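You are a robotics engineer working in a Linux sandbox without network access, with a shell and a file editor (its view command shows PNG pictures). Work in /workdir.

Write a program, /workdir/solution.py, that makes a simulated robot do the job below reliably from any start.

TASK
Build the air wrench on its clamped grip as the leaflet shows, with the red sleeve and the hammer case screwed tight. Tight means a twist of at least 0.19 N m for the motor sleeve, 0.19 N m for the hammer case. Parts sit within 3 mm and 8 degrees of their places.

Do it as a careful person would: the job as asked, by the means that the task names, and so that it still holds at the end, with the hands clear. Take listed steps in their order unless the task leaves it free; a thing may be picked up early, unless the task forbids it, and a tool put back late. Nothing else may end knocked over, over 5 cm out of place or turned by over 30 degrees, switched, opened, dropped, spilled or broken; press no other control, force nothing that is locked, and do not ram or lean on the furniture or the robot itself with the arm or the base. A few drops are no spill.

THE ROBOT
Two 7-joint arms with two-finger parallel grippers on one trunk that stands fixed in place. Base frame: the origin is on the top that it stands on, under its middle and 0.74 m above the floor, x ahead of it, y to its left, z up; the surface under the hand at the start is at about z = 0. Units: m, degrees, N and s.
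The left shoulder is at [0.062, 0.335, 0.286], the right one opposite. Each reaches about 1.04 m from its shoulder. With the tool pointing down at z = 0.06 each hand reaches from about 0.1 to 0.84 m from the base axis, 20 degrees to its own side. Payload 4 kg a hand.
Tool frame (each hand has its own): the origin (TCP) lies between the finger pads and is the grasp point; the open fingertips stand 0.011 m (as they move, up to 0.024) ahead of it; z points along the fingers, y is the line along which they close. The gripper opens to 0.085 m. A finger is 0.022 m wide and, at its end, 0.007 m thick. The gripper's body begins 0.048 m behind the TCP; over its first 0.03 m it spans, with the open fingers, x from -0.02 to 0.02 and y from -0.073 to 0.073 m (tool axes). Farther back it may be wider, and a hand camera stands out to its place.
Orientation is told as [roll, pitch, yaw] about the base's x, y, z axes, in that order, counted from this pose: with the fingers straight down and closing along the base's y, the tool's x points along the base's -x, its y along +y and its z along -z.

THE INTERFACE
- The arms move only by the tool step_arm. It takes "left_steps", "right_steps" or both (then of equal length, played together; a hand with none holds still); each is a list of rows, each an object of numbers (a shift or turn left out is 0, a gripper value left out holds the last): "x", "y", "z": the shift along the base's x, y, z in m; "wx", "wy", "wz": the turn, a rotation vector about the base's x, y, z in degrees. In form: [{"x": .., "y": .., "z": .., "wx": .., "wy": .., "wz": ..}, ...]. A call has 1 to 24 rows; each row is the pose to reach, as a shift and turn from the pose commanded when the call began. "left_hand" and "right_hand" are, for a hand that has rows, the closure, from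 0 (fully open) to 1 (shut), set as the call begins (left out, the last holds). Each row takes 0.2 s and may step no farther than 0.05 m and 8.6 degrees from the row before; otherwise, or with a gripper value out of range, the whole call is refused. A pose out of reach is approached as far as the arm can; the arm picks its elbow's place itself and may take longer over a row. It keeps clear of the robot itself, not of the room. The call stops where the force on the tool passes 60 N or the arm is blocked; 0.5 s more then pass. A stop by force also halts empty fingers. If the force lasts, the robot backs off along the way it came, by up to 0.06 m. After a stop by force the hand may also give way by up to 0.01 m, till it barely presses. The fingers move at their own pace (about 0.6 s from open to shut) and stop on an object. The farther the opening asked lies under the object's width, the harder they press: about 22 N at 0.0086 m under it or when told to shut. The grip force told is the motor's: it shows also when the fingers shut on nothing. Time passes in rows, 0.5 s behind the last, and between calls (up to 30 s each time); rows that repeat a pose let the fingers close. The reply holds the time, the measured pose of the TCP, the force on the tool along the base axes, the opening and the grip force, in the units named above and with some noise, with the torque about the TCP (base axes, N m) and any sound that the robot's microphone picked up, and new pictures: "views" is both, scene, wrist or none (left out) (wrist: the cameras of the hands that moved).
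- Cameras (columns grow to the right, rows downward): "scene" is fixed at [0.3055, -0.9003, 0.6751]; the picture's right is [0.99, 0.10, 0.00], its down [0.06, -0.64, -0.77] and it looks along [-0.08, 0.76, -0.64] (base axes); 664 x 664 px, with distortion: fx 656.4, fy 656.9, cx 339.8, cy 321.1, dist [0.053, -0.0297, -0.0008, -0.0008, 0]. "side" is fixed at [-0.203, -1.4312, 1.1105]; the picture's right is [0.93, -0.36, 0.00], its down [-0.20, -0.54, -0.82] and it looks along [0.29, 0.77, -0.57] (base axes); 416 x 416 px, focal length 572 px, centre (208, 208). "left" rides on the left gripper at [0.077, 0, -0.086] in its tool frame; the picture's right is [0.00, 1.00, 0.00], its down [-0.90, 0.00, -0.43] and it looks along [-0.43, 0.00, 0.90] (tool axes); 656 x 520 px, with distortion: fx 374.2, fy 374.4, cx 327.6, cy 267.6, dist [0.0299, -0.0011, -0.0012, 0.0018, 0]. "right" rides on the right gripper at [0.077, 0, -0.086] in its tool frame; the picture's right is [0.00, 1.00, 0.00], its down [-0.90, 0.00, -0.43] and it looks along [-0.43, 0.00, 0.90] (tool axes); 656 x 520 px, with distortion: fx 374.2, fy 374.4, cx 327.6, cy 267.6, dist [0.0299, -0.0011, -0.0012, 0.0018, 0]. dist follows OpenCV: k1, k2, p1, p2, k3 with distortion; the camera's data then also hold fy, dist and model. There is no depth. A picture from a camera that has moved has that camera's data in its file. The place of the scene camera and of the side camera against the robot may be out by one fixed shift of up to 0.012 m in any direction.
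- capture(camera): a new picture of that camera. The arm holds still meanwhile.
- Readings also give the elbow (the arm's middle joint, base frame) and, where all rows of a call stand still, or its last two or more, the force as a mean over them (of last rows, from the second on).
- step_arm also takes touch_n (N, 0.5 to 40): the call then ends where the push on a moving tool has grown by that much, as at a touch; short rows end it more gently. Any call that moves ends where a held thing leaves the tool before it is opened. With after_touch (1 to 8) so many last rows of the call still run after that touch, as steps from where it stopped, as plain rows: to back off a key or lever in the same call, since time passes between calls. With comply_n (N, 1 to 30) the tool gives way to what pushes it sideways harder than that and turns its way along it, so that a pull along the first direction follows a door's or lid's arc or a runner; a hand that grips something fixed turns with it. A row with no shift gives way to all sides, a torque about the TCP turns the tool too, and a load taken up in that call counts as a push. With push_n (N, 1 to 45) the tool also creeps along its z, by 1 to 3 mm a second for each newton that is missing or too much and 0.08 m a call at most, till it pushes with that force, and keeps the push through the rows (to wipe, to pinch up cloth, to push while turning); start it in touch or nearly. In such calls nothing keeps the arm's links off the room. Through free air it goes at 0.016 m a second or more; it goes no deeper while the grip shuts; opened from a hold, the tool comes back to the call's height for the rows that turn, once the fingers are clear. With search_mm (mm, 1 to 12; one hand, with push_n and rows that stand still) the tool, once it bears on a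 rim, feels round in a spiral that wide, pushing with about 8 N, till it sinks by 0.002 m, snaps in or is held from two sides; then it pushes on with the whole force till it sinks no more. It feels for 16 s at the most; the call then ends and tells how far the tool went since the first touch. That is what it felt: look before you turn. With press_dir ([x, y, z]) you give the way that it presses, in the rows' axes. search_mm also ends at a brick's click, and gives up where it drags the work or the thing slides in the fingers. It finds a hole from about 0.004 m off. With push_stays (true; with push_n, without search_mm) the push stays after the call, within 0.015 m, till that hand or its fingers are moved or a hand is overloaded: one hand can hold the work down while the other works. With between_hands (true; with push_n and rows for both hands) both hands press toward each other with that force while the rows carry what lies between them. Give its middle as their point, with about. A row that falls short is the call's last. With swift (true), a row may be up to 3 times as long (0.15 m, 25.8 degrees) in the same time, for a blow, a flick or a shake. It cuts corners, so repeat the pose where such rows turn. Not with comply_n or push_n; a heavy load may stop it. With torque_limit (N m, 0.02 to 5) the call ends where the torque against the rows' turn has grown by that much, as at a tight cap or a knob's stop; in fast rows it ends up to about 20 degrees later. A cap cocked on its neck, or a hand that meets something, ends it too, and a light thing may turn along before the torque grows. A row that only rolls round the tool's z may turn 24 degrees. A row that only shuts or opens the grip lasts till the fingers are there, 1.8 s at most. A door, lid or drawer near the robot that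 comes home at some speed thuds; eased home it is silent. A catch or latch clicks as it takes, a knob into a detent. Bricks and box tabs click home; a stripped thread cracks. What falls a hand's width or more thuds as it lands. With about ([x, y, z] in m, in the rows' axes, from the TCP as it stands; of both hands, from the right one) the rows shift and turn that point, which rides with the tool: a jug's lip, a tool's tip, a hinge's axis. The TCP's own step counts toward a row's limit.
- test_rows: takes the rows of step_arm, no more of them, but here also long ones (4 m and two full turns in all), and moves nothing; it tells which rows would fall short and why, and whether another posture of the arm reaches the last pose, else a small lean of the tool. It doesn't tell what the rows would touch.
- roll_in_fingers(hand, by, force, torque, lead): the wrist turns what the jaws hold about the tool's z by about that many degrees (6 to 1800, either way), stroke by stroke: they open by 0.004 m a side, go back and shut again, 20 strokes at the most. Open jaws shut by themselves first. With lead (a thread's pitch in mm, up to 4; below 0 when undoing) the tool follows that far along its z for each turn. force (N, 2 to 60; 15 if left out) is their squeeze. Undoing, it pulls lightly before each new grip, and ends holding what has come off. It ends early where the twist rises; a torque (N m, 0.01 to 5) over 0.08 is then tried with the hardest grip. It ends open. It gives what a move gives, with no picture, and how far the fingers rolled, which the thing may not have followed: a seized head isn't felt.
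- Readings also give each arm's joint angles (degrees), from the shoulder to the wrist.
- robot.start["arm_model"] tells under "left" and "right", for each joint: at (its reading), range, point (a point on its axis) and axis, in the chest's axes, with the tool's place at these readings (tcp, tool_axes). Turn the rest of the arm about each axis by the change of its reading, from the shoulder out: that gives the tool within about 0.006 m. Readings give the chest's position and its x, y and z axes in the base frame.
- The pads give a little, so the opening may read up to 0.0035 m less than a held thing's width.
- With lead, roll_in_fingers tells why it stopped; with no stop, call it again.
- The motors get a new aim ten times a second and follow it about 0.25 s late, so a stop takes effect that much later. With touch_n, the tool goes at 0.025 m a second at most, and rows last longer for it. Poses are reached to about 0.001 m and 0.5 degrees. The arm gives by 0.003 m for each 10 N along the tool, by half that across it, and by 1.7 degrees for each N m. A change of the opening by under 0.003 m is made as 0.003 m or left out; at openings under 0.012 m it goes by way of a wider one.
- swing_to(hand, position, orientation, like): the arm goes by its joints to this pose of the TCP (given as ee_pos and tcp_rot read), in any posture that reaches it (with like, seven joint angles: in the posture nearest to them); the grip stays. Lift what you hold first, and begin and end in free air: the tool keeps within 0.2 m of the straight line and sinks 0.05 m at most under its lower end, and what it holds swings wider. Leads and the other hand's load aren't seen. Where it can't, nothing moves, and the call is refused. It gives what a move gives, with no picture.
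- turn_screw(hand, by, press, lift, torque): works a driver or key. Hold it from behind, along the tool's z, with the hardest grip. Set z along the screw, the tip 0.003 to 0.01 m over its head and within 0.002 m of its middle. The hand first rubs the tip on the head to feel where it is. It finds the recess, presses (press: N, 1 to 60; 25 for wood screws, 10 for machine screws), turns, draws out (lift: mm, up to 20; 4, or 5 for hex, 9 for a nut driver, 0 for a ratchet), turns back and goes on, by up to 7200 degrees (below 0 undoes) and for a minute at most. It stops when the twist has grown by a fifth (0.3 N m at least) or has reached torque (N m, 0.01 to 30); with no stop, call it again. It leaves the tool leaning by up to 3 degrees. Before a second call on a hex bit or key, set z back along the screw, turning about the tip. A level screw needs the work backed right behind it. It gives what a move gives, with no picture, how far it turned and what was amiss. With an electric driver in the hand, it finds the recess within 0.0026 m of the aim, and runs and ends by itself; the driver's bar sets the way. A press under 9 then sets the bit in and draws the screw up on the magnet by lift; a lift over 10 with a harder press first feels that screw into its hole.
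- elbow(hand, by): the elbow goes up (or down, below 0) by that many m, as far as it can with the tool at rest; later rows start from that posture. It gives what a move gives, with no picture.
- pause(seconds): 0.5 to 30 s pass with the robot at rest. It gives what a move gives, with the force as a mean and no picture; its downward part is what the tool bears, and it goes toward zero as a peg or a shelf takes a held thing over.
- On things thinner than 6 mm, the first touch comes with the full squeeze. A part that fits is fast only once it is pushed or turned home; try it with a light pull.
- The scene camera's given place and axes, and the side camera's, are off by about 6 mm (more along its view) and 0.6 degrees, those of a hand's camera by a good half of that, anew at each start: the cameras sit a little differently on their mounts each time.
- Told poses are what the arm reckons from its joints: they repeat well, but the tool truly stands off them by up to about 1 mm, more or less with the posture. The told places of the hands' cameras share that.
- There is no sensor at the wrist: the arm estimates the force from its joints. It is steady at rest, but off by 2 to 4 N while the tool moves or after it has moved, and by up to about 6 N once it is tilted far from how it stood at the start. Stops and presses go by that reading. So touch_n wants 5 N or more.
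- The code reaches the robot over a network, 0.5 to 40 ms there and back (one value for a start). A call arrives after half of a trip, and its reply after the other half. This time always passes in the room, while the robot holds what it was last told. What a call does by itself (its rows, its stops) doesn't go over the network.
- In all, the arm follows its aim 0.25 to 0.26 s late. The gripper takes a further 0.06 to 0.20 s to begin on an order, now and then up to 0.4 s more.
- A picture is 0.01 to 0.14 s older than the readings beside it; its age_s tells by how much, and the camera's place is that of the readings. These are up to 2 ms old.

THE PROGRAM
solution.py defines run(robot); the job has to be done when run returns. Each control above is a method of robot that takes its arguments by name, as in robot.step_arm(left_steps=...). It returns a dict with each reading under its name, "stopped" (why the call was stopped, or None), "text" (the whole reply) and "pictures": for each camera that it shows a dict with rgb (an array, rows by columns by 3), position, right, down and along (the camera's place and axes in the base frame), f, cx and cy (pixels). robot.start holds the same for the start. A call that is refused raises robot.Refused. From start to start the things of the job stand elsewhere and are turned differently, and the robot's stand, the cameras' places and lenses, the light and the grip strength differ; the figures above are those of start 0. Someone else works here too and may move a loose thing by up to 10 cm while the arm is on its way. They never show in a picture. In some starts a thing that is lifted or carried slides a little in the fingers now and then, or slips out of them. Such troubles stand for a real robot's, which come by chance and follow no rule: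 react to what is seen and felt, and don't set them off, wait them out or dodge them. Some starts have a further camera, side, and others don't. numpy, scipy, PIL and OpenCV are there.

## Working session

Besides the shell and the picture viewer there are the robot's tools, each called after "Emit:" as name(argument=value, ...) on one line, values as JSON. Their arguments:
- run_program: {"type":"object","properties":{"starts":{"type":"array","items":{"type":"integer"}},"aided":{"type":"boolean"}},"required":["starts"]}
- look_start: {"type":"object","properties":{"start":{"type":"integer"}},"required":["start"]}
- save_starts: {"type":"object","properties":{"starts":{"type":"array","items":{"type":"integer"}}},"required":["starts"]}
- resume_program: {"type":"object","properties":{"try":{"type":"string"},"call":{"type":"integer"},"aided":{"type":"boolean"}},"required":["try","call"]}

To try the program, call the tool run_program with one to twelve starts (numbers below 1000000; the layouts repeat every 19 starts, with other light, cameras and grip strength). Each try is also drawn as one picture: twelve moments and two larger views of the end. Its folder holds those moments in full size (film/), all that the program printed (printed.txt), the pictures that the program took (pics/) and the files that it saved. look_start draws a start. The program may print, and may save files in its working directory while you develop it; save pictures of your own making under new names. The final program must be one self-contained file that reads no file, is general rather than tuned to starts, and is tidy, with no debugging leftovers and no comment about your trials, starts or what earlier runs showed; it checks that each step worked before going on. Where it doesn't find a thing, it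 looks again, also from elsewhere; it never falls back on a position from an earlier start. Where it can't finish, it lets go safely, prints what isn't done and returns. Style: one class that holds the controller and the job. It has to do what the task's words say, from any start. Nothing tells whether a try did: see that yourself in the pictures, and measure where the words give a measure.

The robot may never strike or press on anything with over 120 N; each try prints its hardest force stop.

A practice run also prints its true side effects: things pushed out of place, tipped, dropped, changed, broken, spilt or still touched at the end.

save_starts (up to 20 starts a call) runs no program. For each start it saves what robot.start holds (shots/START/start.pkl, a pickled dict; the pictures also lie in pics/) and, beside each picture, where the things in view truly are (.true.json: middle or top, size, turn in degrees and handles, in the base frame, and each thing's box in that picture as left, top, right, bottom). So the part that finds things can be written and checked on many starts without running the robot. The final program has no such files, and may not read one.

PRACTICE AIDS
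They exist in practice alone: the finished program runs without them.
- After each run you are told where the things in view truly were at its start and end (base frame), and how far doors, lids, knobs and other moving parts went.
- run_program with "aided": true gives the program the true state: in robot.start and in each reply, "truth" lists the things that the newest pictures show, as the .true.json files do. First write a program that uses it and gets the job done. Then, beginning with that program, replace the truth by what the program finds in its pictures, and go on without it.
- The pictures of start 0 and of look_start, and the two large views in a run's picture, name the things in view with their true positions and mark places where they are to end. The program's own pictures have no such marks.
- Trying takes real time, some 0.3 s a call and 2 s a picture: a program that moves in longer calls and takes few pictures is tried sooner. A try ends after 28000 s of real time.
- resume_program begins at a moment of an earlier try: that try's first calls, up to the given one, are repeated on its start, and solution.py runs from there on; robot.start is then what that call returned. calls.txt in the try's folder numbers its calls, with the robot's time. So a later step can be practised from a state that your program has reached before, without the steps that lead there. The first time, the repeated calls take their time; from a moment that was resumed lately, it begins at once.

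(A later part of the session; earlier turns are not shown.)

Emit:
run_program(starts=[1106,1200,1201,1202,1203,1204,1205,1206,1207,1208,1209], aided=true)

```text
start 1106: the program ran to its end; ended at 1959 s after 975 calls; force stops 0; side effects: none; picture: runs/020_start1106/film.png
truly, at the start (base frame, m): sealed bearing middle [0.263, 0.014, 0.005], turned -15.0 degrees; sealed bearing middle [0.341, 0.02, 0.005], turned 128.0 degrees; bronze end plate middle [0.415, 0.009, 0.006], turned -142.0 degrees; vane rotor middle [0.254, -0.473, 0.041], turned 76.0 degrees; motor cylinder middle [0.258, 0.088, 0.02], turned 30.0 degrees; vane middle [0.34, 0.266, 0.023], turned 9.0 degrees; vane middle [0.346, 0.231, 0.023], turned 9.0 degrees; vane middle [0.351, 0.197, 0.023], turned 9.0 degrees; vane middle [0.357, 0.162, 0.023], turned 9.0 degrees; vane middle [0.362, 0.127, 0.023], turned 9.0 degrees; vane middle [0.368, 0.093, 0.023], turned 9.0 degrees; alloy end plate middle [0.001, 0.13, 0.006], turned 103.0 degrees; hammer cage middle [0.098, -0.052, 0.022], turned -15.0 degrees; cam bush middle [0.341, -0.334, 0.006], turned -78.0 degrees; hammer pin middle [0.295, -0.134, 0.015], turned -109.0 degrees; hammer pin middle [0.455, -0.054, 0.015], turned 123.0 degrees
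truly, at the end (base frame, m): sealed bearing middle [0.253, -0.075, 0.105], turned -87.0 degrees; sealed bearing middle [0.252, -0.075, 0.043], turned 110.0 degrees; bronze end plate middle [0.252, -0.075, 0.048], turned 99.0 degrees; vane rotor middle [0.252, -0.075, 0.082], turned 161.0 degrees; motor cylinder middle [0.253, -0.075, 0.074], turned 99.0 degrees; vane middle [0.262, -0.085, 0.074], turned 133.0 degrees; vane middle [0.248, -0.088, 0.074], turned -107.0 degrees; vane middle [0.266, -0.072, 0.074], turned 10.0 degrees; vane middle [0.237, -0.078, 0.074], turned 9.0 degrees; vane middle [0.243, -0.064, 0.074], turned 129.0 degrees; vane middle [0.257, -0.062, 0.074], turned -110.0 degrees; alloy end plate middle [0.253, -0.075, 0.1], turned 99.0 degrees; hammer cage middle [0.252, -0.075, 0.132], turned -80.0 degrees; cam bush middle [0.252, -0.075, 0.13], turned -32.0 degrees; hammer pin middle [0.255, -0.09, 0.139], turned -140.0 degrees; hammer pin middle [0.25, -0.06, 0.139], turned -161.0 degrees
Trying again: the bearing is not in the fingers
Trying again: the cylinder is not in the fingers
Trying again: the vane is not in the fingers
Trying again: the vane is not in the fingers
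Trying again: the sleeve is not in the fingers
Trying again: the thread doesn't take the sleeve
Trying again: the cage is not in the fingers
Trying again: the pin is not in the fingers
Trying again: the pin is not in the fingers
Trying again: the pin is not where it was
Trying again: the spring is not in the fingers
Trying again: the case is not in the fingers
Trying again: the case is not in the fingers

start 1200: the program ran to its end; ended at 1979 s after 970 calls; force stops 0; side effects: none; picture: runs/020_start1200/film.png
truly, at the start (base frame, m): sealed bearing middle [0.274, 0.325, 0.005], turned 93.0 degrees; sealed bearing middle [0.273, 0.165, 0.005], turned -88.0 degrees; bronze end plate middle [0.3, -0.04, 0.006], turned 91.0 degrees; vane rotor middle [0.376, -0.084, 0.041], turned 150.0 degrees; motor cylinder middle [0.439, 0.279, 0.02], turned -21.0 degrees; vane middle [0.34, 0.366, 0.023], turned 9.0 degrees; vane middle [0.346, 0.331, 0.023], turned 9.0 degrees; vane middle [0.351, 0.297, 0.023], turned 9.0 degrees; vane middle [0.357, 0.262, 0.023], turned 9.0 degrees; vane middle [0.362, 0.227, 0.023], turned 9.0 degrees; vane middle [0.368, 0.193, 0.023], turned 9.0 degrees; alloy end plate middle [0.481, 0.373, 0.006], turned -170.0 degrees; hammer cage middle [0.136, -0.026, 0.022], turned -28.0 degrees; cam bush middle [0.437, 0.2, 0.006], turned -138.0 degrees; hammer pin middle [0.505, -0.279, 0.015], turned 40.0 degrees; hammer pin middle [0.326, -0.33, 0.015], turned -9.0 degrees
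truly, at the end (base frame, m): sealed bearing middle [0.253, 0.026, 0.105], turned 41.0 degrees; sealed bearing middle [0.253, 0.025, 0.043], turned -59.0 degrees; bronze end plate middle [0.253, 0.025, 0.048], turned 99.0 degrees; vane rotor middle [0.253, 0.025, 0.082], turned 160.0 degrees; motor cylinder middle [0.253, 0.025, 0.074], turned -80.0 degrees; vane middle [0.238, 0.023, 0.074], turned -171.0 degrees; vane middle [0.262, 0.014, 0.074], turned -53.0 degrees; vane middle [0.248, 0.012, 0.074], turned -110.0 degrees; vane middle [0.244, 0.036, 0.074], turned 129.0 degrees; vane middle [0.258, 0.039, 0.074], turned 71.0 degrees; vane middle [0.266, 0.027, 0.074], turned 10.0 degrees; alloy end plate middle [0.253, 0.026, 0.1], turned 99.0 degrees; hammer cage middle [0.253, 0.025, 0.132], turned -81.0 degrees; cam bush middle [0.253, 0.025, 0.13], turned 122.0 degrees; hammer pin middle [0.251, 0.041, 0.139], turned 50.0 degrees; hammer pin middle [0.256, 0.01, 0.139], turned 43.0 degrees
Trying again: the bearing is not in the fingers
Trying again: the bronze plate is not in the fingers
Trying again: the rotor is not in the fingers
Trying again: the rotor has moved
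Trying again: the cylinder is not in the fingers
Trying again: the vane is not in the fingers
Trying again: the vane is not in the fingers
Trying again: the vane was raked
Trying again: the vane can't be reached
Trying again: the right arm was held up
Trying again: the right arm was held up
Trying again: the right arm was held up
Trying again: the right arm was held up
Trying again: the right arm was held up
Trying again: the vane can't be reached
Trying again: the cage is not in the fingers
Trying again: the pin is not in the fingers
Trying again: the pin was raked
Trying again: the pin was raked
Trying again: the anvil has moved
Trying again: the case is not in the fingers
Trying again: the anvil stood out of line

start 1201: the program ran to its end; ended at 2952 s after 1089 calls; force stops 0; side effects: none; picture: runs/020_start1201/film.png
truly, at the start (base frame, m): sealed bearing middle [0.263, 0.014, 0.005], turned -15.0 degrees; sealed bearing middle [0.341, 0.02, 0.005], turned 128.0 degrees; bronze end plate middle [0.415, 0.009, 0.006], turned -142.0 degrees; vane rotor middle [0.254, -0.473, 0.041], turned 76.0 degrees; motor cylinder middle [0.258, 0.088, 0.02], turned 30.0 degrees; vane middle [0.34, 0.266, 0.023], turned 9.0 degrees; vane middle [0.346, 0.231, 0.023], turned 9.0 degrees; vane middle [0.351, 0.197, 0.023], turned 9.0 degrees; vane middle [0.357, 0.162, 0.023], turned 9.0 degrees; vane middle [0.362, 0.127, 0.023], turned 9.0 degrees; vane middle [0.368, 0.093, 0.023], turned 9.0 degrees; alloy end plate middle [0.001, 0.13, 0.006], turned 103.0 degrees; hammer cage middle [0.098, -0.052, 0.022], turned -15.0 degrees; cam bush middle [0.341, -0.334, 0.006], turned -78.0 degrees; hammer pin middle [0.295, -0.134, 0.015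], turned -109.0 degrees; hammer pin middle [0.455, -0.054, 0.015], turned 123.0 degrees
truly, at the end (base frame, m): sealed bearing middle [0.252, -0.075, 0.105], turned -7.0 degrees; sealed bearing middle [0.252, -0.075, 0.043], turned 118.0 degrees; bronze end plate middle [0.252, -0.075, 0.048], turned -81.0 degrees; vane rotor middle [0.252, -0.075, 0.082], turned 158.0 degrees; motor cylinder middle [0.253, -0.075, 0.074], turned 99.0 degrees; vane middle [0.247, -0.088, 0.074], turned -112.0 degrees; vane middle [0.238, -0.077, 0.074], turned -172.0 degrees; vane middle [0.267, -0.073, 0.074], turned -172.0 degrees; alloy end plate middle [0.252, -0.075, 0.1], turned 99.0 degrees; hammer cage middle [0.253, -0.075, 0.132], turned -81.0 degrees; cam bush middle [0.253, -0.075, 0.13], turned -33.0 degrees; hammer pin middle [0.255, -0.091, 0.139], turned 110.0 degrees; cam spring middle [0.252, -0.074, 0.145], turned 100.0 degrees; drive anvil middle [0.253, -0.075, 0.169], turned -81.0 degrees; motor sleeve middle [0.252, -0.075, 0.075], turned 58.0 degrees; hammer case middle [0.252, -0.075, 0.149], turned -61.0 degrees
Trying again: the bronze plate is not where it was
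Trying again: the bronze plate is not where it was
Trying again: the bronze plate is not between the fingers
Trying again: the bronze plate is not between the fingers
Trying again: the bronze plate is not between the fingers
Trying again: the bronze plate is not where it was
Trying again: the bronze plate is not where it was
Trying again: the bronze plate is not where it was
Trying again: the bronze plate is not in the fingers
Trying again: the vane is not in the fingers
Trying again: the vane was raked
Trying again: the vane was raked
Trying again: the vane was raked
Trying again: the vane was raked
Trying again: the vane was raked
Trying again: the vane was raked
Trying again: the vane is not in the fingers
Trying again: the alloy plate is not in the fingers
Trying again: the thread doesn't take the sleeve
Trying again: the anvil is not in the fingers
Trying again: the case is not in the fingers
Trying again: the anvil stood out of line

start 1202: the program ran to its end; ended at 2741 s after 1137 calls; force stops 0; side effects: none; picture: runs/020_start1202/film.png
truly, at the start (base frame, m): sealed bearing middle [0.044, 0.231, 0.005], turned 110.0 degrees; sealed bearing middle [0.224, -0.127, 0.005], turned -127.0 degrees; bronze end plate middle [0.415, 0.305, 0.006], turned 43.0 degrees; vane rotor middle [0.361, -0.071, 0.041], turned -12.0 degrees; motor cylinder middle [0.094, 0.156, 0.02], turned 142.0 degrees; vane middle [0.29, 0.316, 0.023], turned 9.0 degrees; vane middle [0.296, 0.281, 0.023], turned 9.0 degrees; vane middle [0.301, 0.247, 0.023], turned 9.0 degrees; vane middle [0.307, 0.212, 0.023], turned 9.0 degrees; vane middle [0.312, 0.177, 0.023], turned 9.0 degrees; vane middle [0.318, 0.143, 0.023], turned 9.0 degrees; alloy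 end plate middle [0.153, 0.04, 0.006], turned 74.0 degrees; hammer cage middle [0.21, 0.22, 0.022], turned -110.0 degrees; cam bush middle [0.182, -0.209, 0.006], turned 113.0 degrees; hammer pin middle [0.217, 0.029, 0.015], turned -61.0 degrees; hammer pin middle [0.431, -0.159, 0.015], turned -70.0 degrees
truly, at the end (base frame, m): sealed bearing middle [0.203, -0.025, 0.105], turned -112.0 degrees; sealed bearing middle [0.202, -0.025, 0.043], turned -137.0 degrees; bronze end plate middle [0.202, -0.025, 0.048], turned -81.0 degrees; vane rotor middle [0.202, -0.025, 0.082], turned -20.0 degrees; motor cylinder middle [0.202, -0.025, 0.074], turned -80.0 degrees; alloy end plate middle [0.203, -0.025, 0.1], turned 99.0 degrees; hammer cage middle [0.202, -0.025, 0.132], turned -81.0 degrees; cam bush middle [0.202, -0.025, 0.13], turned 86.0 degrees; cam spring middle [0.202, -0.024, 0.145], turned -28.0 degrees; drive anvil middle [0.202, -0.025, 0.169], turned -81.0 degrees; motor sleeve middle [0.202, -0.025, 0.075], turned 39.0 degrees; hammer case middle [0.202, -0.025, 0.149], turned -28.0 degrees; green cell middle [0.308, -0.543, 0.025], turned -81.0 degrees; green cell middle [0.301, -0.501, 0.025], turned -81.0 degrees; green cell middle [0.361, -0.534, 0.025], turned -81.0 degrees; green cell middle [0.354, -0.493, 0.025], turned -81.0 degrees
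Trying again: the spring is not where it was
Trying again: the vane is not in the fingers
Trying again: the right arm was held up
Trying again: the vane was raked
Trying again: the vane was raked
Trying again: the right arm was held up
Trying again: the vane was raked
Trying again: the vane is not in the fingers
Trying again: the vane was raked
Trying again: the vane is not where it was
Trying again: the left arm was held up
Trying again: the bearing is not where it was
Trying again: the bearing can't be reached
Trying again: the bearing can't be reached
Trying again: the bearing is not where it was
Trying again: the cage is not in the fingers
Trying again: the pin is not in the fingers
Trying again: the pin was raked
Trying again: the pin was raked
Trying again: the bush is not in the fingers
Trying again: the bush is not in the fingers
Trying again: the case is not in the fingers
Trying again: the anvil stood out of line

start 1203: the program ran to its end; ended at 1190 s after 638 calls; force stops 0; side effects: none; picture: runs/020_start1203/film.png
truly, at the start (base frame, m): sealed bearing middle [0.339, 0.2, 0.005], turned 79.0 degrees; sealed bearing middle [0.207, 0.018, 0.005], turned -35.0 degrees; bronze end plate middle [0.459, -0.171, 0.006], turned -10.0 degrees; vane rotor middle [0.37, -0.233, 0.041], turned -106.0 degrees; motor cylinder middle [0.35, 0.004, 0.02], turned -97.0 degrees; vane middle [0.39, 0.216, 0.023], turned 9.0 degrees; vane middle [0.396, 0.181, 0.023], turned 9.0 degrees; vane middle [0.401, 0.147, 0.023], turned 9.0 degrees; vane middle [0.407, 0.112, 0.023], turned 9.0 degrees; vane middle [0.412, 0.077, 0.023], turned 9.0 degrees; vane middle [0.418, 0.043, 0.023], turned 9.0 degrees; alloy end plate middle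 [0.19, 0.24, 0.006], turned 59.0 degrees; hammer cage middle [0.311, -0.33, 0.022], turned -57.0 degrees; cam bush middle [0.26, -0.552, 0.006], turned 112.0 degrees; hammer pin middle [0.424, -0.268, 0.015], turned -62.0 degrees; hammer pin middle [0.454, -0.119, 0.015], turned 73.0 degrees
truly, at the end (base frame, m): sealed bearing middle [0.302, -0.125, 0.105], turned 36.0 degrees; sealed bearing middle [0.302, -0.124, 0.043], turned -56.0 degrees; bronze end plate middle [0.302, -0.124, 0.048], turned -81.0 degrees; vane rotor middle [0.302, -0.125, 0.082], turned -80.0 degrees; motor cylinder middle [0.303, -0.125, 0.074], turned -81.0 degrees; vane middle [0.316, -0.123, 0.074], turned 9.0 degrees; vane middle [0.293, -0.114, 0.074], turned -51.0 degrees; vane middle [0.287, -0.127, 0.074], turned 9.0 degrees; vane middle [0.297, -0.137, 0.074], turned -111.0 degrees; vane middle [0.312, -0.136, 0.074], turned -50.0 degrees; vane middle [0.307, -0.112, 0.074], turned -111.0 degrees; alloy end plate middle [0.303, -0.125, 0.1], turned 99.0 degrees; hammer cage middle [0.302, -0.124, 0.132], turned -81.0 degrees; cam bush middle [0.303, -0.124, 0.13], turned -164.0 degrees; hammer pin middle [0.304, -0.139, 0.139], turned -47.0 degrees; hammer pin middle [0.3, -0.109, 0.139], turned 154.0 degrees
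Trying again: the bronze plate is not in the fingers
Trying again: the sleeve is not in the fingers
Trying again: the bush is not in the fingers
Trying again: the case is not in the fingers
Trying again: the anvil stood out of line

start 1204: the program ran to its end; ended at 2517 s after 1196 calls; force stops 0; side effects: none; picture: runs/020_start1204/film.png
truly, at the start (base frame, m): sealed bearing middle [0.363, -0.035, 0.005], turned 141.0 degrees; sealed bearing middle [0.363, 0.106, 0.005], turned -178.0 degrees; bronze end plate middle [0.237, 0.293, 0.006], turned 11.0 degrees; vane rotor middle [0.438, 0.096, 0.041], turned -136.0 degrees; motor cylinder middle [0.135, 0.149, 0.02], turned -95.0 degrees; vane middle [0.34, 0.366, 0.023], turned 9.0 degrees; vane middle [0.346, 0.331, 0.023], turned 9.0 degrees; vane middle [0.351, 0.297, 0.023], turned 9.0 degrees; vane middle [0.357, 0.262, 0.023], turned 9.0 degrees; vane middle [0.362, 0.227, 0.023], turned 9.0 degrees; vane middle [0.368, 0.193, 0.023], turned 9.0 degrees; alloy end plate middle [0.057, 0.223, 0.006], turned 81.0 degrees; hammer cage middle [0.263, 0.212, 0.022], turned -143.0 degrees; cam bush middle [0.381, -0.35, 0.006], turned 74.0 degrees; hammer pin middle [0.207, 0.022, 0.015], turned 14.0 degrees; hammer pin middle [0.182, -0.047, 0.015], turned -171.0 degrees
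truly, at the end (base frame, m): sealed bearing middle [0.252, 0.025, 0.043], turned 130.0 degrees; sealed bearing middle [0.252, 0.025, 0.105], turned -36.0 degrees; bronze end plate middle [0.252, 0.025, 0.048], turned 99.0 degrees; vane rotor middle [0.252, 0.025, 0.082], turned -138.0 degrees; motor cylinder middle [0.252, 0.025, 0.074], turned -81.0 degrees; vane middle [0.243, 0.035, 0.074], turned -48.0 degrees; vane middle [0.238, 0.022, 0.074], turned -168.0 degrees; vane middle [0.261, 0.015, 0.074], turned -44.0 degrees; alloy end plate middle [0.252, 0.025, 0.1], turned -81.0 degrees; hammer cage middle [0.252, 0.025, 0.132], turned -81.0 degrees; cam bush middle [0.252, 0.025, 0.13], turned 126.0 degrees; cam spring middle [0.252, 0.025, 0.145], turned 39.0 degrees; drive anvil middle [0.252, 0.025, 0.169], turned -80.0 degrees; motor sleeve middle [0.252, 0.025, 0.075], turned 30.0 degrees; hammer case middle [0.252, 0.025, 0.149], turned 56.0 degrees; green cell middle [0.364, -0.534, 0.025], turned -81.0 degrees
Trying again: the pin is not in the fingers
Trying again: the cylinder is not in the fingers
Trying again: the vane is not in the fingers
Trying again: the vane was raked
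Trying again: the vane was raked
Trying again: the vane is not in the fingers
Trying again: the vane was raked
Trying again: the vane can't be reached
Trying again: the pin is not in the fingers
Trying again: the vane can't be reached
Trying again: the vane is not where it was
Trying again: the vane was raked
Trying again: the vane is not in the fingers
Trying again: the right arm was held up
Trying again: the alloy plate is not in the fingers
Trying again: the bearing is not in the fingers
Trying again: the cage is not in the fingers
Trying again: the pin is not in the fingers
Trying again: the pin was raked
Trying again: the pin was raked
Trying again: the pin is not in the fingers
Trying again: the pin is not in the fingers
Trying again: the anvil is not in the fingers
Trying again: the anvil has moved
Trying again: the anvil stood out of line
Trying again: the anvil stood out of line

start 1205: the program ran to its end; ended at 1570 s after 749 calls; force stops 0; side effects: none; picture: runs/020_start1205/film.png
truly, at the start (base frame, m): sealed bearing middle [0.302, 0.36, 0.005], turned -139.0 degrees; sealed bearing middle [0.276, 0.085, 0.005], turned 19.0 degrees; bronze end plate middle [0.182, 0.116, 0.006], turned -10.0 degrees; vane rotor middle [0.555, -0.385, 0.041], turned -146.0 degrees; motor cylinder middle [0.088, 0.087, 0.02], turned -36.0 degrees; vane middle [0.34, 0.316, 0.023], turned 9.0 degrees; vane middle [0.346, 0.281, 0.023], turned 9.0 degrees; vane middle [0.351, 0.247, 0.023], turned 9.0 degrees; vane middle [0.357, 0.212, 0.023], turned 9.0 degrees; vane middle [0.362, 0.177, 0.023], turned 9.0 degrees; vane middle [0.368, 0.143, 0.023], turned 9.0 degrees; alloy end plate middle [0.231, 0.276, 0.006], turned -5.0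 degrees; hammer cage middle [0.438, -0.021, 0.022], turned -60.0 degrees; cam bush middle [0.47, -0.099, 0.006], turned 169.0 degrees; hammer pin middle [0.347, -0.348, 0.015], turned -98.0 degrees; hammer pin middle [0.316, -0.092, 0.015], turned 73.0 degrees
truly, at the end (base frame, m): sealed bearing middle [0.253, -0.024, 0.105], turned 173.0 degrees; sealed bearing middle [0.252, -0.024, 0.043], turned 61.0 degrees; bronze end plate middle [0.253, -0.024, 0.048], turned 99.0 degrees; vane rotor middle [0.253, -0.024, 0.082], turned -84.0 degrees; motor cylinder middle [0.253, -0.024, 0.074], turned -81.0 degrees; vane middle [0.244, -0.013, 0.074], turned 129.0 degrees; vane middle [0.258, -0.012, 0.074], turned 69.0 degrees; vane middle [0.266, -0.023, 0.074], turned 8.0 degrees; alloy end plate middle [0.253, -0.024, 0.1], turned 99.0 degrees; hammer cage middle [0.253, -0.025, 0.132], turned 100.0 degrees; cam bush middle [0.253, -0.025, 0.13], turned -139.0 degrees; hammer pin middle [0.25, -0.01, 0.139], turned -39.0 degrees; cam spring middle [0.254, -0.025, 0.145], turned -127.0 degrees; drive anvil middle [0.253, -0.025, 0.169], turned -81.0 degrees; motor sleeve middle [0.252, -0.025, 0.075], turned 102.0 degrees; hammer case middle [0.252, -0.025, 0.149], turned 172.0 degrees
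Trying again: the bearing is not in the fingers
Trying again: the vane is not in the fingers
Trying again: the vane is not in the fingers
Trying again: the alloy plate is not in the fingers
Trying again: the bearing is not in the fingers
Trying again: the cage is not in the fingers
Trying again: the cage is not where it was
Trying again: the bush is not in the fingers
Trying again: the case is not in the fingers
Trying again: the case is not between the fingers
Trying again: the anvil stood out of line

start 1206: the program ran to its end; ended at 3370 s after 1209 calls; force stops 0; side effects: aw case on the floor; picture: runs/020_start1206/film.png
truly, at the start (base frame, m): sealed bearing middle [0.431, 0.049, 0.005], turned -27.0 degrees; sealed bearing middle [0.4, 0.363, 0.005], turned -68.0 degrees; bronze end plate middle [0.166, 0.37, 0.006], turned 65.0 degrees; vane rotor middle [0.129, -0.23, 0.041], turned -72.0 degrees; motor cylinder middle [0.272, 0.191, 0.02], turned -127.0 degrees; vane middle [0.34, 0.366, 0.023], turned 9.0 degrees; vane middle [0.346, 0.331, 0.023], turned 9.0 degrees; vane middle [0.351, 0.297, 0.023], turned 9.0 degrees; vane middle [0.357, 0.262, 0.023], turned 9.0 degrees; vane middle [0.362, 0.227, 0.023], turned 9.0 degrees; vane middle [0.368, 0.193, 0.023], turned 9.0 degrees; alloy end plate middle [0.184, 0.143, 0.006], turned -15.0 degrees; hammer cage middle [0.565, -0.184, 0.022], turned 152.0 degrees; cam bush middle [0.197, 0.041, 0.006], turned -142.0 degrees; hammer pin middle [0.396, -0.012, 0.015], turned 17.0 degrees; hammer pin middle [0.482, -0.172, 0.015], turned 62.0 degrees
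truly, at the end (base frame, m): sealed bearing middle [0.253, 0.025, 0.043], turned -100.0 degrees; sealed bearing middle [0.253, 0.025, 0.105], turned -141.0 degrees; bronze end plate middle [0.253, 0.025, 0.048], turned -81.0 degrees; vane rotor middle [0.253, 0.025, 0.082], turned 160.0 degrees; motor cylinder middle [0.253, 0.025, 0.074], turned -81.0 degrees; alloy end plate middle [0.253, 0.025, 0.1], turned -81.0 degrees; hammer cage middle [0.253, 0.026, 0.132], turned -81.0 degrees; drive anvil middle [0.253, 0.026, 0.169], turned -120.0 degrees; motor sleeve middle [0.252, 0.025, 0.075], turned 81.0 degrees; hammer case middle [-0.07, -1.344, -0.711], turned 54.0 degrees; green cell middle [0.364, -0.534, 0.025], turned -81.0 degrees; green cell middle [0.358, -0.493, 0.025], turned -81.0 degrees; green cell middle [0.371, -0.576, 0.025], turned -81.0 degrees; green cell middle [0.351, -0.451, 0.025], turned -81.0 degrees; green cell middle [0.418, -0.526, 0.025], turned -81.0 degrees; green cell middle [0.411, -0.484, 0.025], turned -81.0 degrees
Trying again: the right arm was held up
Trying again: the right arm was held up
Trying again: the right arm was held up
Trying again: the right arm was held up
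Trying again: the right arm was held up
Trying again: the right arm was held up
Trying again: the right arm was held up
Trying again: the right arm was held up
Trying again: the right arm was held up
Trying again: the right arm was held up
Trying again: the right arm was held up
Trying again: the right arm was held up
Trying again: the vane is not between the fingers
Trying again: the vane is not where it was
Trying again: the vane has moved
Trying again: the vane is not between the fingers
Trying again: the vane was raked
Trying again: the vane is not between the fingers
Trying again: the vane is not in the fingers
Trying again: the bearing is not in the fingers
Trying again: the sleeve is not in the fingers
Trying again: the thread doesn't take the sleeve
Trying again: the sleeve is not where it was
Trying again: the pin is not in the fingers
Trying again: the pin was raked
Trying again: the pin was raked
Trying again: the bush is not in the fingers
Trying again: the anvil is not in the fingers
Trying again: the case is not in the fingers
Gave up: the case is nowhere to be seen. Not built in: case.

start 1207: the program ran to its end; ended at 1360 s after 714 calls; force stops 0; side effects: none; picture: runs/020_start1207/film.png
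truly, at the start (base frame, m): sealed bearing middle [0.313, -0.037, 0.005], turned -123.0 degrees; sealed bearing middle [0.083, 0.169, 0.005], turned 150.0 degrees; bronze end plate middle [0.454, 0.403, 0.006], turned 141.0 degrees; vane rotor middle [0.294, -0.229, 0.041], turned -88.0 degrees; motor cylinder middle [0.435, 0.258, 0.02], turned 50.0 degrees; vane middle [0.34, 0.366, 0.023], turned 9.0 degrees; vane middle [0.346, 0.331, 0.023], turned 9.0 degrees; vane middle [0.351, 0.297, 0.023], turned 9.0 degrees; vane middle [0.357, 0.262, 0.023], turned 9.0 degrees; vane middle [0.362, 0.227, 0.023], turned 9.0 degrees; vane middle [0.368, 0.193, 0.023], turned 9.0 degrees; alloy end plate middle [0.172, 0.295, 0.006], turned -80.0 degrees; hammer cage middle [0.361, -0.257, 0.022], turned 88.0 degrees; cam bush middle [0.158, -0.092, 0.006], turned 130.0 degrees; hammer pin middle [0.295, -0.35, 0.015], turned 4.0 degrees; hammer pin middle [0.319, -0.125, 0.015], turned 128.0 degrees
truly, at the end (base frame, m): sealed bearing middle [0.253, 0.026, 0.043], turned -124.0 degrees; sealed bearing middle [0.253, 0.026, 0.105], turned -117.0 degrees; bronze end plate middle [0.253, 0.026, 0.048], turned 99.0 degrees; vane rotor middle [0.253, 0.026, 0.082], turned -78.0 degrees; motor cylinder middle [0.253, 0.026, 0.074], turned -81.0 degrees; hammer cage middle [0.253, 0.026, 0.132], turned 99.0 degrees; cam bush middle [0.253, 0.025, 0.13], turned 150.0 degrees; hammer pin middle [0.251, 0.041, 0.139], turned 16.0 degrees; cam spring middle [0.253, 0.025, 0.145], turned 153.0 degrees; drive anvil middle [0.253, 0.025, 0.169], turned -81.0 degrees; motor sleeve middle [0.252, 0.025, 0.075], turned -21.0 degrees; hammer case middle [0.252, 0.025, 0.149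], turned 23.0 degrees; green cell middle [0.364, -0.534, 0.025], turned -81.0 degrees; green cell middle [0.358, -0.493, 0.025], turned -81.0 degrees; green cell middle [0.371, -0.576, 0.025], turned -81.0 degrees; green cell middle [0.351, -0.451, 0.025], turned -81.0 degrees
Trying again: the rotor is not in the fingers
Trying again: the alloy plate is not in the fingers
Trying again: the bearing is not in the fingers
Trying again: the bearing is not where it was
Trying again: the bush is not in the fingers
Trying again: the anvil stood out of line

start 1208: the program ran to its end; ended at 1907 s after 945 calls; force stops 0; side effects: none; picture: runs/020_start1208/film.png
truly, at the start (base frame, m): sealed bearing middle [0.429, 0.087, 0.005], turned 21.0 degrees; sealed bearing middle [0.428, 0.2, 0.005], turned 173.0 degrees; bronze end plate middle [0.248, 0.247, 0.006], turned 146.0 degrees; vane rotor middle [0.388, -0.014, 0.041], turned -67.0 degrees; motor cylinder middle [0.164, 0.264, 0.02], turned -164.0 degrees; vane middle [0.34, 0.366, 0.023], turned 9.0 degrees; vane middle [0.346, 0.331, 0.023], turned 9.0 degrees; vane middle [0.351, 0.297, 0.023], turned 9.0 degrees; vane middle [0.357, 0.262, 0.023], turned 9.0 degrees; vane middle [0.362, 0.227, 0.023], turned 9.0 degrees; vane middle [0.368, 0.193, 0.023], turned 9.0 degrees; alloy end plate middle [0.139, 0.016, 0.006], turned -161.0 degrees; hammer cage middle [0.274, 0.158, 0.022], turned 9.0 degrees; cam bush middle [0.352, 0.099, 0.006], turned -163.0 degrees; hammer pin middle [0.313, -0.023, 0.015], turned -106.0 degrees; hammer pin middle [0.285, -0.147, 0.015], turned -49.0 degrees
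truly, at the end (base frame, m): sealed bearing middle [0.252, 0.025, 0.105], turned -59.0 degrees; sealed bearing middle [0.253, 0.026, 0.043], turned 121.0 degrees; bronze end plate middle [0.253, 0.026, 0.048], turned -82.0 degrees; vane rotor middle [0.252, 0.025, 0.082], turned -84.0 degrees; motor cylinder middle [0.253, 0.025, 0.074], turned 99.0 degrees; vane middle [0.247, 0.013, 0.074], turned -109.0 degrees; vane middle [0.257, 0.038, 0.074], turned 68.0 degrees; vane middle [0.266, 0.027, 0.074], turned 7.0 degrees; alloy end plate middle [0.253, 0.025, 0.1], turned -81.0 degrees; hammer cage middle [0.252, 0.025, 0.132], turned -81.0 degrees; hammer pin middle [0.255, 0.01, 0.139], turned -50.0 degrees; cam spring middle [0.253, 0.025, 0.145], turned -96.0 degrees; drive anvil middle [0.252, 0.026, 0.169], turned -82.0 degrees; motor sleeve middle [0.252, 0.025, 0.075], turned 71.0 degrees; hammer case middle [0.252, 0.025, 0.149], turned -69.0 degrees; green cell middle [0.364, -0.534, 0.025], turned -81.0 degrees
Trying again: the bearing is not in the fingers
Trying again: the rotor is not in the fingers
Trying again: the cylinder is not in the fingers
Trying again: the vane is not in the fingers
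Trying again: the vane is not in the fingers
Trying again: the vane was raked
Trying again: the vane was raked
Trying again: the vane is not in the fingers
Trying again: the vane was raked
Trying again: the vane is not between the fingers
Trying again: the vane is not in the fingers
Trying again: the vane is not where it was
Trying again: the vane is not in the fingers
Trying again: the vane was raked
Trying again: the spring is not in the fingers
Trying again: the spring is not where it was
Trying again: the anvil stood out of line

start 1209: the program ran to its end; ended at 1885 s after 925 calls; force stops 0; side effects: none; picture: runs/020_start1209/film.png
truly, at the start (base frame, m): sealed bearing middle [0.153, 0.332, 0.005], turned 93.0 degrees; bronze end plate middle [0.109, 0.225, 0.006], turned 57.0 degrees; vane rotor middle [0.334, -0.013, 0.041], turned -171.0 degrees; motor cylinder middle [0.22, 0.425, 0.02], turned 84.0 degrees; vane middle [0.34, 0.466, 0.023], turned 9.0 degrees; vane middle [0.346, 0.431, 0.023], turned 9.0 degrees; vane middle [0.351, 0.397, 0.023], turned 9.0 degrees; vane middle [0.357, 0.362, 0.023], turned 9.0 degrees; vane middle [0.362, 0.327, 0.023], turned 9.0 degrees; vane middle [0.368, 0.293, 0.023], turned 9.0 degrees; alloy end plate middle [0.164, 0.09, 0.006], turned 69.0 degrees; hammer cage middle [0.256, -0.051, 0.022], turned 1.0 degrees; cam bush middle [0.374, 0.225, 0.006], turned -99.0 degrees; hammer pin middle [0.439, 0.125, 0.015], turned 6.0 degrees; hammer pin middle [0.426, 0.196, 0.015], turned 1.0 degrees; cam spring middle [0.314, 0.236, 0.009], turned 119.0 degrees
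truly, at the end (base frame, m): sealed bearing middle [0.252, 0.125, 0.105], turned 92.0 degrees; bronze end plate middle [0.252, 0.125, 0.048], turned 99.0 degrees; vane rotor middle [0.252, 0.125, 0.082], turned -143.0 degrees; motor cylinder middle [0.252, 0.125, 0.074], turned -81.0 degrees; vane middle [0.266, 0.127, 0.074], turned 8.0 degrees; alloy end plate middle [0.252, 0.126, 0.1], turned 99.0 degrees; hammer cage middle [0.252, 0.126, 0.132], turned 99.0 degrees; cam bush middle [0.252, 0.126, 0.13], turned -96.0 degrees; hammer pin middle [0.25, 0.141, 0.139], turned -10.0 degrees; hammer pin middle [0.255, 0.11, 0.139], turned -34.0 degrees; cam spring middle [0.252, 0.126, 0.145], turned 120.0 degrees; drive anvil middle [0.252, 0.125, 0.169], turned -82.0 degrees; motor sleeve middle [0.252, 0.125, 0.075], turned 63.0 degrees; hammer case middle [0.252, 0.125, 0.149], turned -59.0 degrees; green cell middle [0.377, -0.517, 0.025], turned -81.0 degrees; green cell middle [0.371, -0.476, 0.025], turned -81.0 degrees
Trying again: the cylinder is not in the fingers
Trying again: the vane is not in the fingers
Trying again: the vane was raked
Trying again: the vane was raked
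Trying again: the vane was raked
Trying again: the vane is not in the fingers
Trying again: the vane was raked
Trying again: the vane is not in the fingers
Trying again: the vane was raked
Trying again: the vane is not in the fingers
Trying again: the sleeve has moved
Trying again: the sleeve is not in the fingers
Trying again: the cage is not in the fingers
Trying again: the pin can't be reached
Trying again: the bush is not in the fingers
Trying again: the anvil is not in the fingers
Trying again: the case is not in the fingers
Trying again: the anvil stood out of line
```

```bash
cd /workdir; grep -n "STOP" runs/020_start*/log.txt | grep -v "left the tool" | cut -c1-230; grep -A3 "SQUARE" runs/020_start*/log.txt | grep -E "SQUARE|shut|turned" | cut -c10-130
```

```text
runs/020_start1200/log.txt:392:794 STOP right  [-2.9 -3.9 -7.4] [287.4 281.3 47.6] 180.0]
runs/020_start1200/log.txt:408:810 STOP right  [-2.5 -4.8 -6.7] [287.6 280.8 48.5]  -180.0]
runs/020_start1200/log.txt:424:826 STOP right  [-2.0 -3.8 -7.3] [287.9 280.9 47.8] 80.0]
runs/020_start1200/log.txt:440:841 STOP right  [-2.3 -4.0 -6.7] [287.9 280.7 48.5] -180.0]
runs/020_start1200/log.txt:456:858 STOP right  [-2.5 -4.3 -7.7] [288.0 281.0 47.3]  -179.9]
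runs/020_start1202/log.txt:214:427 STOP right  [2.9 -3.2 -6.9] [364.8 257.3 47.3] .1, -44.8]
runs/020_start1202/log.txt:263:542 STOP right  [0.5 -3.0 -7.9] [378.8 272.0 89.0] 179.8]
runs/020_start1202/log.txt:471:997 STOP left  [0.3 -7.5 -6.1] [43.3 253.3 136.3] 0.1, -179.9]
runs/020_start1204/log.txt:526:1244 STOP right  [-7.2 -2.0 -4.4] [259.3 10.4 168.7] 
runs/020_start1206/log.txt:214:419 STOP right  [0.2 -8.6 -5.8] [344.9 319.4 173.1] [66.2, 73.8, 1.2, 1.6, -1.2, 104.4, -57.7]
runs/020_start1206/log.txt:221:421 STOP right  [-1.4 -1.0 -29.5] [343.5 318.4 183.6] 66.3, 72.6, 2.0, 2.2, -2.0, 104.6, -57.3]
runs/020_start1206/log.txt:228:423 STOP right  [-0.4 -0.9 -30.4] [343.1 317.5 193.2] [66.4, 71.8, 2.9, 2.3, -2.7, 105.1, -57.3]
runs/020_start1206/log.txt:235:425 STOP right  [-1.2 -1.7 -30.9] [341.9 315.8 202.3] 66.5, 71.1, 3.8, 2.1, -3.5, 105.8, -57.3]
runs/020_start1206/log.txt:242:427 STOP right  [-0.4 -0.9 -31.6] [341.5 314.9 210.7] 66.5, 70.4, 4.3, 2.1, -3.9, 106.2, -57.3]
runs/020_start1206/log.txt:249:428 STOP right  [0.0 -1.4 -30.0] [341.5 313.5 220.7] 66.3, 69.6, 4.1, 2.1, -4.1, 106.6, -57.2]
runs/020_start1206/log.txt:256:430 STOP right  [-1.0 -1.4 -31.0] [340.5 312.1 229.7] 6.3, 69.2, 4.1, 1.2, -4.1, 107.5, -57.3]
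runs/020_start1206/log.txt:263:431 STOP right  [-0.4 -1.6 -32.5] [340.1 310.5 237.2] 66.3, 68.6, 4.1, 1.3, -4.2, 107.9, -57.2]
runs/020_start1206/log.txt:270:432 STOP right  [-0.4 -1.2 -32.6] [339.7 309.3 244.6] 66.3, 68.0, 4.2, 1.3, -4.2, 108.3, -57.2]
runs/020_start1206/log.txt:277:433 STOP right  [-1.4 -0.6 -32.5] [338.3 308.7 252.1] [66.4, 67.2, 4.1, 1.8, -4.2, 108.2, -57.3]
runs/020_start1206/log.txt:284:434 STOP right  [-0.8 -1.7 -33.3] [337.5 307.0 258.8] : [66.3, 66.8, 4.1, 1.3, -4.2, 108.9, -57.3]
runs/020_start1206/log.txt:291:435 STOP right  [-0.2 -1.0 -32.7] [337.3 306.0 266.1] [66.4, 65.7, 4.1, 2.5, -4.2, 108.5, -57.3]
start1106/log.txt:1953 SQUARE left 0 0.37 0.37 [0.0 -0.4 0.0]
start1200/log.txt:1941 SQUARE right -8 0.40 0.36 [0.0 -0.4 0.0]
start1200/log.txt-1947   shut 12.80 [-1.3 -0.3 1.8]
start1200/log.txt:1971 SQUARE right -2 0.40 0.40 [0.0 -0.8 0.0]
start1201/log.txt:2911 SQUARE right -16 0.41 0.30 [0.0 -0.4 0.0]
start1201/log.txt-2924   shut 12.80 [0.2 0.2 1.4]
start1201/log.txt:2947 SQUARE right 0 0.41 0.41 [0.0 -0.8 0.0]
start1202/log.txt:2701 SQUARE right -22 0.40 0.27 [-0.4 0.4 0.0]
start1202/log.txt-2711   shut 12.80 [1.8 -0.8 -0.6]
start1202/log.txt:2734 SQUARE right 0 0.37 0.37 [-0.4 0.0 0.0]
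start1203/log.txt:1150 SQUARE right -24 0.41 0.29 [0.4 0.4 0.0]
start1203/log.txt-1162   shut 12.90 [0.0 -1.8 -0.4]
start1203/log.txt:1186 SQUARE right 2 0.41 0.40 [0.4 0.4 0.0]
start1204/log.txt:2431 SQUARE left -34 0.39 0.23 [-0.4 0.0 0.0]
start1204/log.txt-2443   shut 12.80 [0.0 -0.4 -0.3]
start1204/log.txt:2471 SQUARE left 6 0.37 0.36 [0.0 0.4 0.0]
start1204/log.txt-2485   shut 12.80 [0.0 -0.1 -0.7]
start1204/log.txt:2512 SQUARE left 4 0.37 0.35 [-0.4 0.4 0.0]
start1205/log.txt:1528 SQUARE left -34 0.39 0.26 [0.4 0.0 0.0]
start1205/log.txt-1540   shut 12.80 [0.0 -0.3 3.5]
start1205/log.txt:1563 SQUARE left 4 0.37 0.37 [0.8 0.0 0.0]
start1207/log.txt:1326 SQUARE left -46 0.39 0.23 [0.8 0.0 0.0]
start1207/log.txt-1332   shut 12.70 [1.2 -2.0 0.1]
start1207/log.txt:1355 SQUARE left 2 0.38 0.37 [0.4 0.0 0.0]
start1208/log.txt:1863 SQUARE left -62 0.42 0.23 [0.4 0.0 0.0]
start1208/log.txt-1873   shut 12.80 [-0.8 0.2 1.5]
start1208/log.txt:1902 SQUARE left 4 0.39 0.37 [0.0 0.0 0.0]
start1209/log.txt:1836 SQUARE right -52 0.41 0.23 [-0.4 0.4 0.0]
start1209/log.txt-1849   shut 12.90 [0.7 1.4 -1.9]
start1209/log.txt:1878 SQUARE right -2 0.38 0.38 [-0.4 0.0 0.0]
```

```bash
cd /workdir; for s in 1200 1201 1202 1204 1206 1208 1209; do echo == $s; awk '/RAKE/{r=1; print} r&&/  on |drawn/{print} r&&/FOUND/{print; r=0}' runs/020_start$s/log.txt | cut -c1-130 | head -24; done | head -120
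```

```text
== 1200
690 RAKE vane [343.1 324.9 17.4] right 1.47 [-38.3 -32.1 0.0] [336.8 314.1 40.2] [0.1 0.1 -1.0]
712   on [0.3 1.0 3.7] [-1.2 -0.3 0.7]
715   drawn [-37.9 -32.0 -15.0] [1.4 1.3 3.4] None
740   FOUND vane 0.33 0.6418568 [325.1 324.6 4.9] 90.00
764 RAKE vane [325.3 324.3 4.9] right 3.83 [-25.0 -43.3 0.0] [312.8 324.3 27.7] [0.1 -0.0 -1.0]
790   on [-0.1 0.8 5.7] [-0.8 0.0 2.4]
793   drawn [-22.5 -39.1 -2.7] [1.3 4.1 7.9] None
797 RAKE vane [325.3 324.3 4.9] right 3.83 [-25.0 -43.3 0.0] [312.8 324.3 27.7] [0.1 -0.0 -1.0]
805   on [0.2 0.6 -1.1] [-0.5 -3.2 6.5]
808   drawn [-22.7 -38.7 -2.5] [1.7 4.2 8.3] None
813 RAKE vane [325.3 324.3 4.9] right 3.83 [-25.0 -43.3 0.0] [312.8 324.3 27.7] [0.1 -0.0 -1.0]
821   on [0.6 1.2 7.0] [-2.0 -0.4 1.7]
824   drawn [-22.9 -39.6 -2.6] [2.4 4.0 7.3] None
828 RAKE vane [325.3 324.3 4.9] right 3.83 [-25.0 -43.3 0.0] [312.8 324.3 27.7] [0.1 -0.0 -1.0]
836   on [0.2 0.8 -0.9] [-0.5 -0.3 3.3]
840   drawn [-22.6 -39.6 -2.5] [2.1 3.6 9.0] None
844 RAKE vane [325.3 324.3 4.9] right 3.83 [-25.0 -43.3 0.0] [312.8 324.3 27.7] [0.1 -0.0 -1.0]
853   on [0.3 1.1 -0.7] [-1.1 -1.5 2.4]
856   drawn [-22.3 -39.0 -2.7] [1.9 4.6 8.9] None
860 RAKE vane [325.3 324.3 4.9] right 3.83 [-25.0 -43.3 0.0] [312.8 324.3 27.7] [0.1 -0.0 -1.0]
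868   on [0.4 0.9 7.1] [-0.9 -1.9 0.8]
871   drawn [-23.1 -40.1 -2.5] [1.2 4.7 7.1] None
897   FOUND vane 0.35 0.7466364 [312.7 310.6 4.9] 90.00
1352 RAKE pin [505.6 -266.5 3.3] right 0.02 [-8.7 -49.2 0.0] [504.0 -260.7 27.3] [0.0 0.0 -1.0]
== 1201
1438 RAKE vane [392.5 173.9 0.9] right 0.09 [50.0 0.0 0.0] [401.2 178.9 24.9] [0.0 0.0 -1.0]
1456   on [0.7 0.7 2.1] [-0.9 2.3 1.1]
1460   drawn [49.4 1.9 2.2] [-4.3 0.4 7.5] None
1486   FOUND vane 0.54 0.74311197 [442.8 174.9 0.9] 90.00
1524 RAKE vane [442.8 174.9 0.9] right 0.03 [8.7 49.2 0.0] [435.8 167.9 24.9] [0.0 0.0 -1.0]
1542   on [0.5 0.7 2.3] [-0.5 0.0 1.5]
1545   drawn [10.4 48.9 2.0] [-0.9 -3.2 8.7] None
1564   FOUND vane 0.53 0.7467062 [452.3 222.8 0.9] 90.00
1597 RAKE vane [452.3 222.8 0.9] left 0.00 [38.3 32.1 0.0] [461.9 220.2 24.9] [0.0 0.0 -1.0]
1612   on [0.7 -0.0 1.8] [1.4 1.0 1.8]
1615   drawn [38.6 30.5 1.7] [-1.2 -0.6 8.1] None
1635   FOUND vane 0.53 0.75201136 [490.4 253.6 0.9] 90.00
1662 RAKE vane [490.4 253.6 0.9] left 0.01 [50.0 0.0 0.0] [488.8 247.8 24.9] [0.0 0.0 -1.0]
1672   on [0.4 -0.3 1.9] [0.6 1.2 0.6]
1676   drawn [49.7 -0.8 1.5] [-2.6 1.3 6.9] None
1696   FOUND vane 0.52 0.75178784 [540.2 253.4 0.9] 90.00
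1734 RAKE vane [540.2 253.4 0.9] left 0.02 [47.0 17.1 0.0] [549.9 250.8 24.9] [0.0 0.0 -1.0]
1748   on [0.2 0.0 1.7] [0.5 1.3 0.8]
1752   drawn [47.4 16.0 1.4] [-1.8 1.3 8.9] None
1771   FOUND vane 0.54 0.75581044 [587.1 270.1 0.9] 90.00
1804 RAKE vane [587.1 270.1 0.9] left 0.02 [8.7 49.2 0.0] [587.1 276.1 24.9] [0.0 0.0 -1.0]
1816   on [0.4 0.1 1.9] [0.7 -0.4 0.7]
1820   drawn [10.1 47.3 1.5] [-0.4 -1.8 8.6] None
1841   FOUND vane 0.53 0.76179856 [595.2 319.0 0.9] 90.00
== 1202
400 RAKE vane [308.1 264.2 17.4] right 0.23 [50.0 0.0 0.0] [315.1 257.1 41.4] [0.0 0.0 -1.0]
422   on [0.6 1.1 1.8] [1.5 0.3 -0.8]
426   drawn [46.8 3.4 -17.2] [-4.8 2.2 9.1] None
429 RAKE vane [308.1 264.2 17.4] right 0.23 [50.0 0.0 0.0] [315.1 257.1 41.4] [0.0 0.0 -1.0]
437   on [-0.1 -0.6 -1.3] [1.3 1.4 -0.4]
440   drawn [47.1 2.5 -17.4] [-4.1 1.0 7.0] None
470   FOUND vane 0.33 0.7150982 [320.0 260.3 4.9] 90.00
521 RAKE vane [320.0 260.3 4.9] right 7.11 [50.0 0.0 0.0] [328.6 272.2 28.9] [0.0 0.0 -1.0]
534   on [0.6 0.7 5.9] [-0.3 0.7 0.1]
538   drawn [49.7 2.8 -2.0] [-2.1 -0.8 8.7] None
570   FOUND vane 0.49 0.82898676 [364.7 259.7 0.9] 90.00
607 RAKE vane [364.7 259.7 0.9] right 0.01 [38.3 32.1 0.0] [369.9 256.7 24.9] [0.0 0.0 -1.0]
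619   on [0.4 0.6 2.1] [1.7 0.7 0.1]
622   drawn [37.9 33.6 2.0] [-2.1 -2.0 8.2] None
651   FOUND vane 0.48 0.827784 [402.7 292.1 0.9] 90.00
769 RAKE vane [402.7 292.1 0.9] left 0.38 [38.3 32.1 0.0] [412.7 292.1 24.9] [0.0 0.0 -1.0]
784   on [0.7 -0.3 2.2] [0.2 -2.8 -0.3]
788   drawn [38.3 30.6 1.6] [-2.6 -4.0 9.8] None
810   FOUND vane 0.50 0.8381427 [439.7 323.7 0.9] 90.00
1933 RAKE pin [385.0 47.1 3.3] left 0.01 [8.7 49.2 0.0] [380.7 42.8 27.3] [0.0 0.0 -1.0]
1960   on [0.2 0.1 4.2] [2.2 -1.0 -0.5]
1963   drawn [9.0 47.6 -3.3] [0.3 -3.7 3.1] None
1985   FOUND pin 0.33 0.84321934 [390.9 64.3 3.3] 90.00
2024 RAKE pin [390.9 64.3 3.3] right 0.01 [-8.7 49.2 0.0] [395.1 60.1 27.3] [0.0 0.0 -1.0]
== 1204
399 RAKE vane [360.4 283.3 17.4] right 0.43 [50.0 0.0 0.0] [363.0 273.6 41.4] [0.0 0.0 -1.0]
422   on [0.0 0.2 1.8] [-0.4 -0.9 1.6]
426   drawn [49.0 1.2 -17.3] [-3.2 -3.2 4.3] None
455   FOUND vane 0.35 0.7374254 [379.8 288.3 0.9] 90.00
487 RAKE vane [379.8 288.3 0.9] right 3.30 [38.3 32.1 0.0] [387.0 290.2 25.8] [0.1 0.0 -1.0]
506   on [1.4 0.1 12.6] [-0.1 -0.2 2.8]
509   drawn [36.9 33.0 -0.9] [-5.3 -3.8 8.0] None
541   FOUND vane 0.34 0.7449173 [381.3 287.8 0.9] 90.00
617 RAKE vane [381.3 287.8 0.9] right 3.11 [50.0 0.0 0.0] [391.3 287.8 24.9] [0.0 0.0 -1.0]
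642   on [1.4 0.9 11.9] [0.6 -0.2 0.9]
646   drawn [48.4 1.9 -1.1] [-7.8 -2.1 8.1] None
681   FOUND vane 0.46 0.8569683 [384.0 286.8 8.5] 61.24
1066 RAKE vane [324.4 -264.1 0.9] left 0.02 [50.0 0.0 0.0] [329.6 -261.1 24.9] [0.0 0.0 -1.0]
1085   on [0.5 -0.7 2.1] [-0.8 0.0 -0.2]
1088   drawn [48.8 -2.5 1.9] [-2.5 -0.7 7.7] None
1116   FOUND vane 0.51 0.7666067 [374.4 -264.5 0.9] 90.00
1699 RAKE pin [332.2 -93.6 3.3] left 0.01 [25.0 43.3 0.0] [327.0 -96.6 27.3] [0.0 0.0 -1.0]
1728   on [-0.8 -0.1 4.1] [0.0 0.5 -0.2]
1731   drawn [23.3 39.0 -3.3] [-2.8 -5.3 7.4] None
1754   FOUND pin 0.32 0.7176114 [339.6 -81.9 3.3] 90.00
1860 RAKE pin [339.6 -81.9 3.3] left 0.01 [38.3 32.1 0.0] [334.4 -84.9 27.3] [0.0 0.0 -1.0]
1876   on [-0.3 0.2 4.2] [-0.7 -1.1 -0.4]
1880   drawn [36.3 28.2 -3.4] [-5.7 -3.0 8.5] None
1902   FOUND pin 0.30 0.7283586 [351.7 -74.8 3.3] 90.00
== 1206
894 RAKE vane [250.1 23.0 98.8] left 9.91 [-47.0 -17.1 0.0] [232.6 36.1 122.8] [0.0 0.0 -1.0]
931   on [-0.2 0.1 -4.6] [-1.7 -0.1 5.1]
934   drawn [-46.9 -17.2 -24.8] [0.2 -1.0 -0.1] None
956   FOUND vane 0.28 0.3839636 [260.2 16.3 113.3] 0.00
1972 RAKE pin [410.7 -1.9 3.3] left 0.51 [38.3 -32.1 0.0] [417.8 -9.0 27.3] [0.0 0.0 -1.0]
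2001   on [-0.3 -0.3 4.5] [0.3 -2.1 0.9]
2004   drawn [37.6 -31.8 -3.3] [-2.7 1.1 7.8] None
2024   FOUND pin 0.24 0.6997131 [417.6 -6.1 3.3] 90.00
2064 RAKE pin [417.6 -6.1 3.3] left 0.01 [-38.3 -32.1 0.0] [424.6 -13.2 27.3] [0.0 0.0 -1.0]
2073   on [0.5 -1.1 4.4] [0.4 -0.9 2.8]
2076   drawn [-35.0 -31.4 -3.2] [5.1 1.0 8.8] None
2096   FOUND pin 0.26 0.723195 [409.3 0.1 3.3] 90.00
== 1208
527 RAKE vane [332.3 227.1 0.9] right 0.17 [-25.0 43.3 0.0] [322.6 224.5 24.9] [0.0 0.0 -1.0]
542   on [0.8 0.4 2.3] [-1.4 0.3 0.8]
546   drawn [-22.9 43.6 1.9] [0.9 -2.8 8.4] None
567   FOUND vane 0.46 0.7431067 [307.8 270.9 0.9] 90.00
600 RAKE vane [307.8 270.9 0.9] right 0.02 [-8.7 49.2 0.0] [302.0 272.5 24.9] [0.0 0.0 -1.0]
618   on [0.2 0.2 2.0] [-3.0 -0.1 1.7]
```

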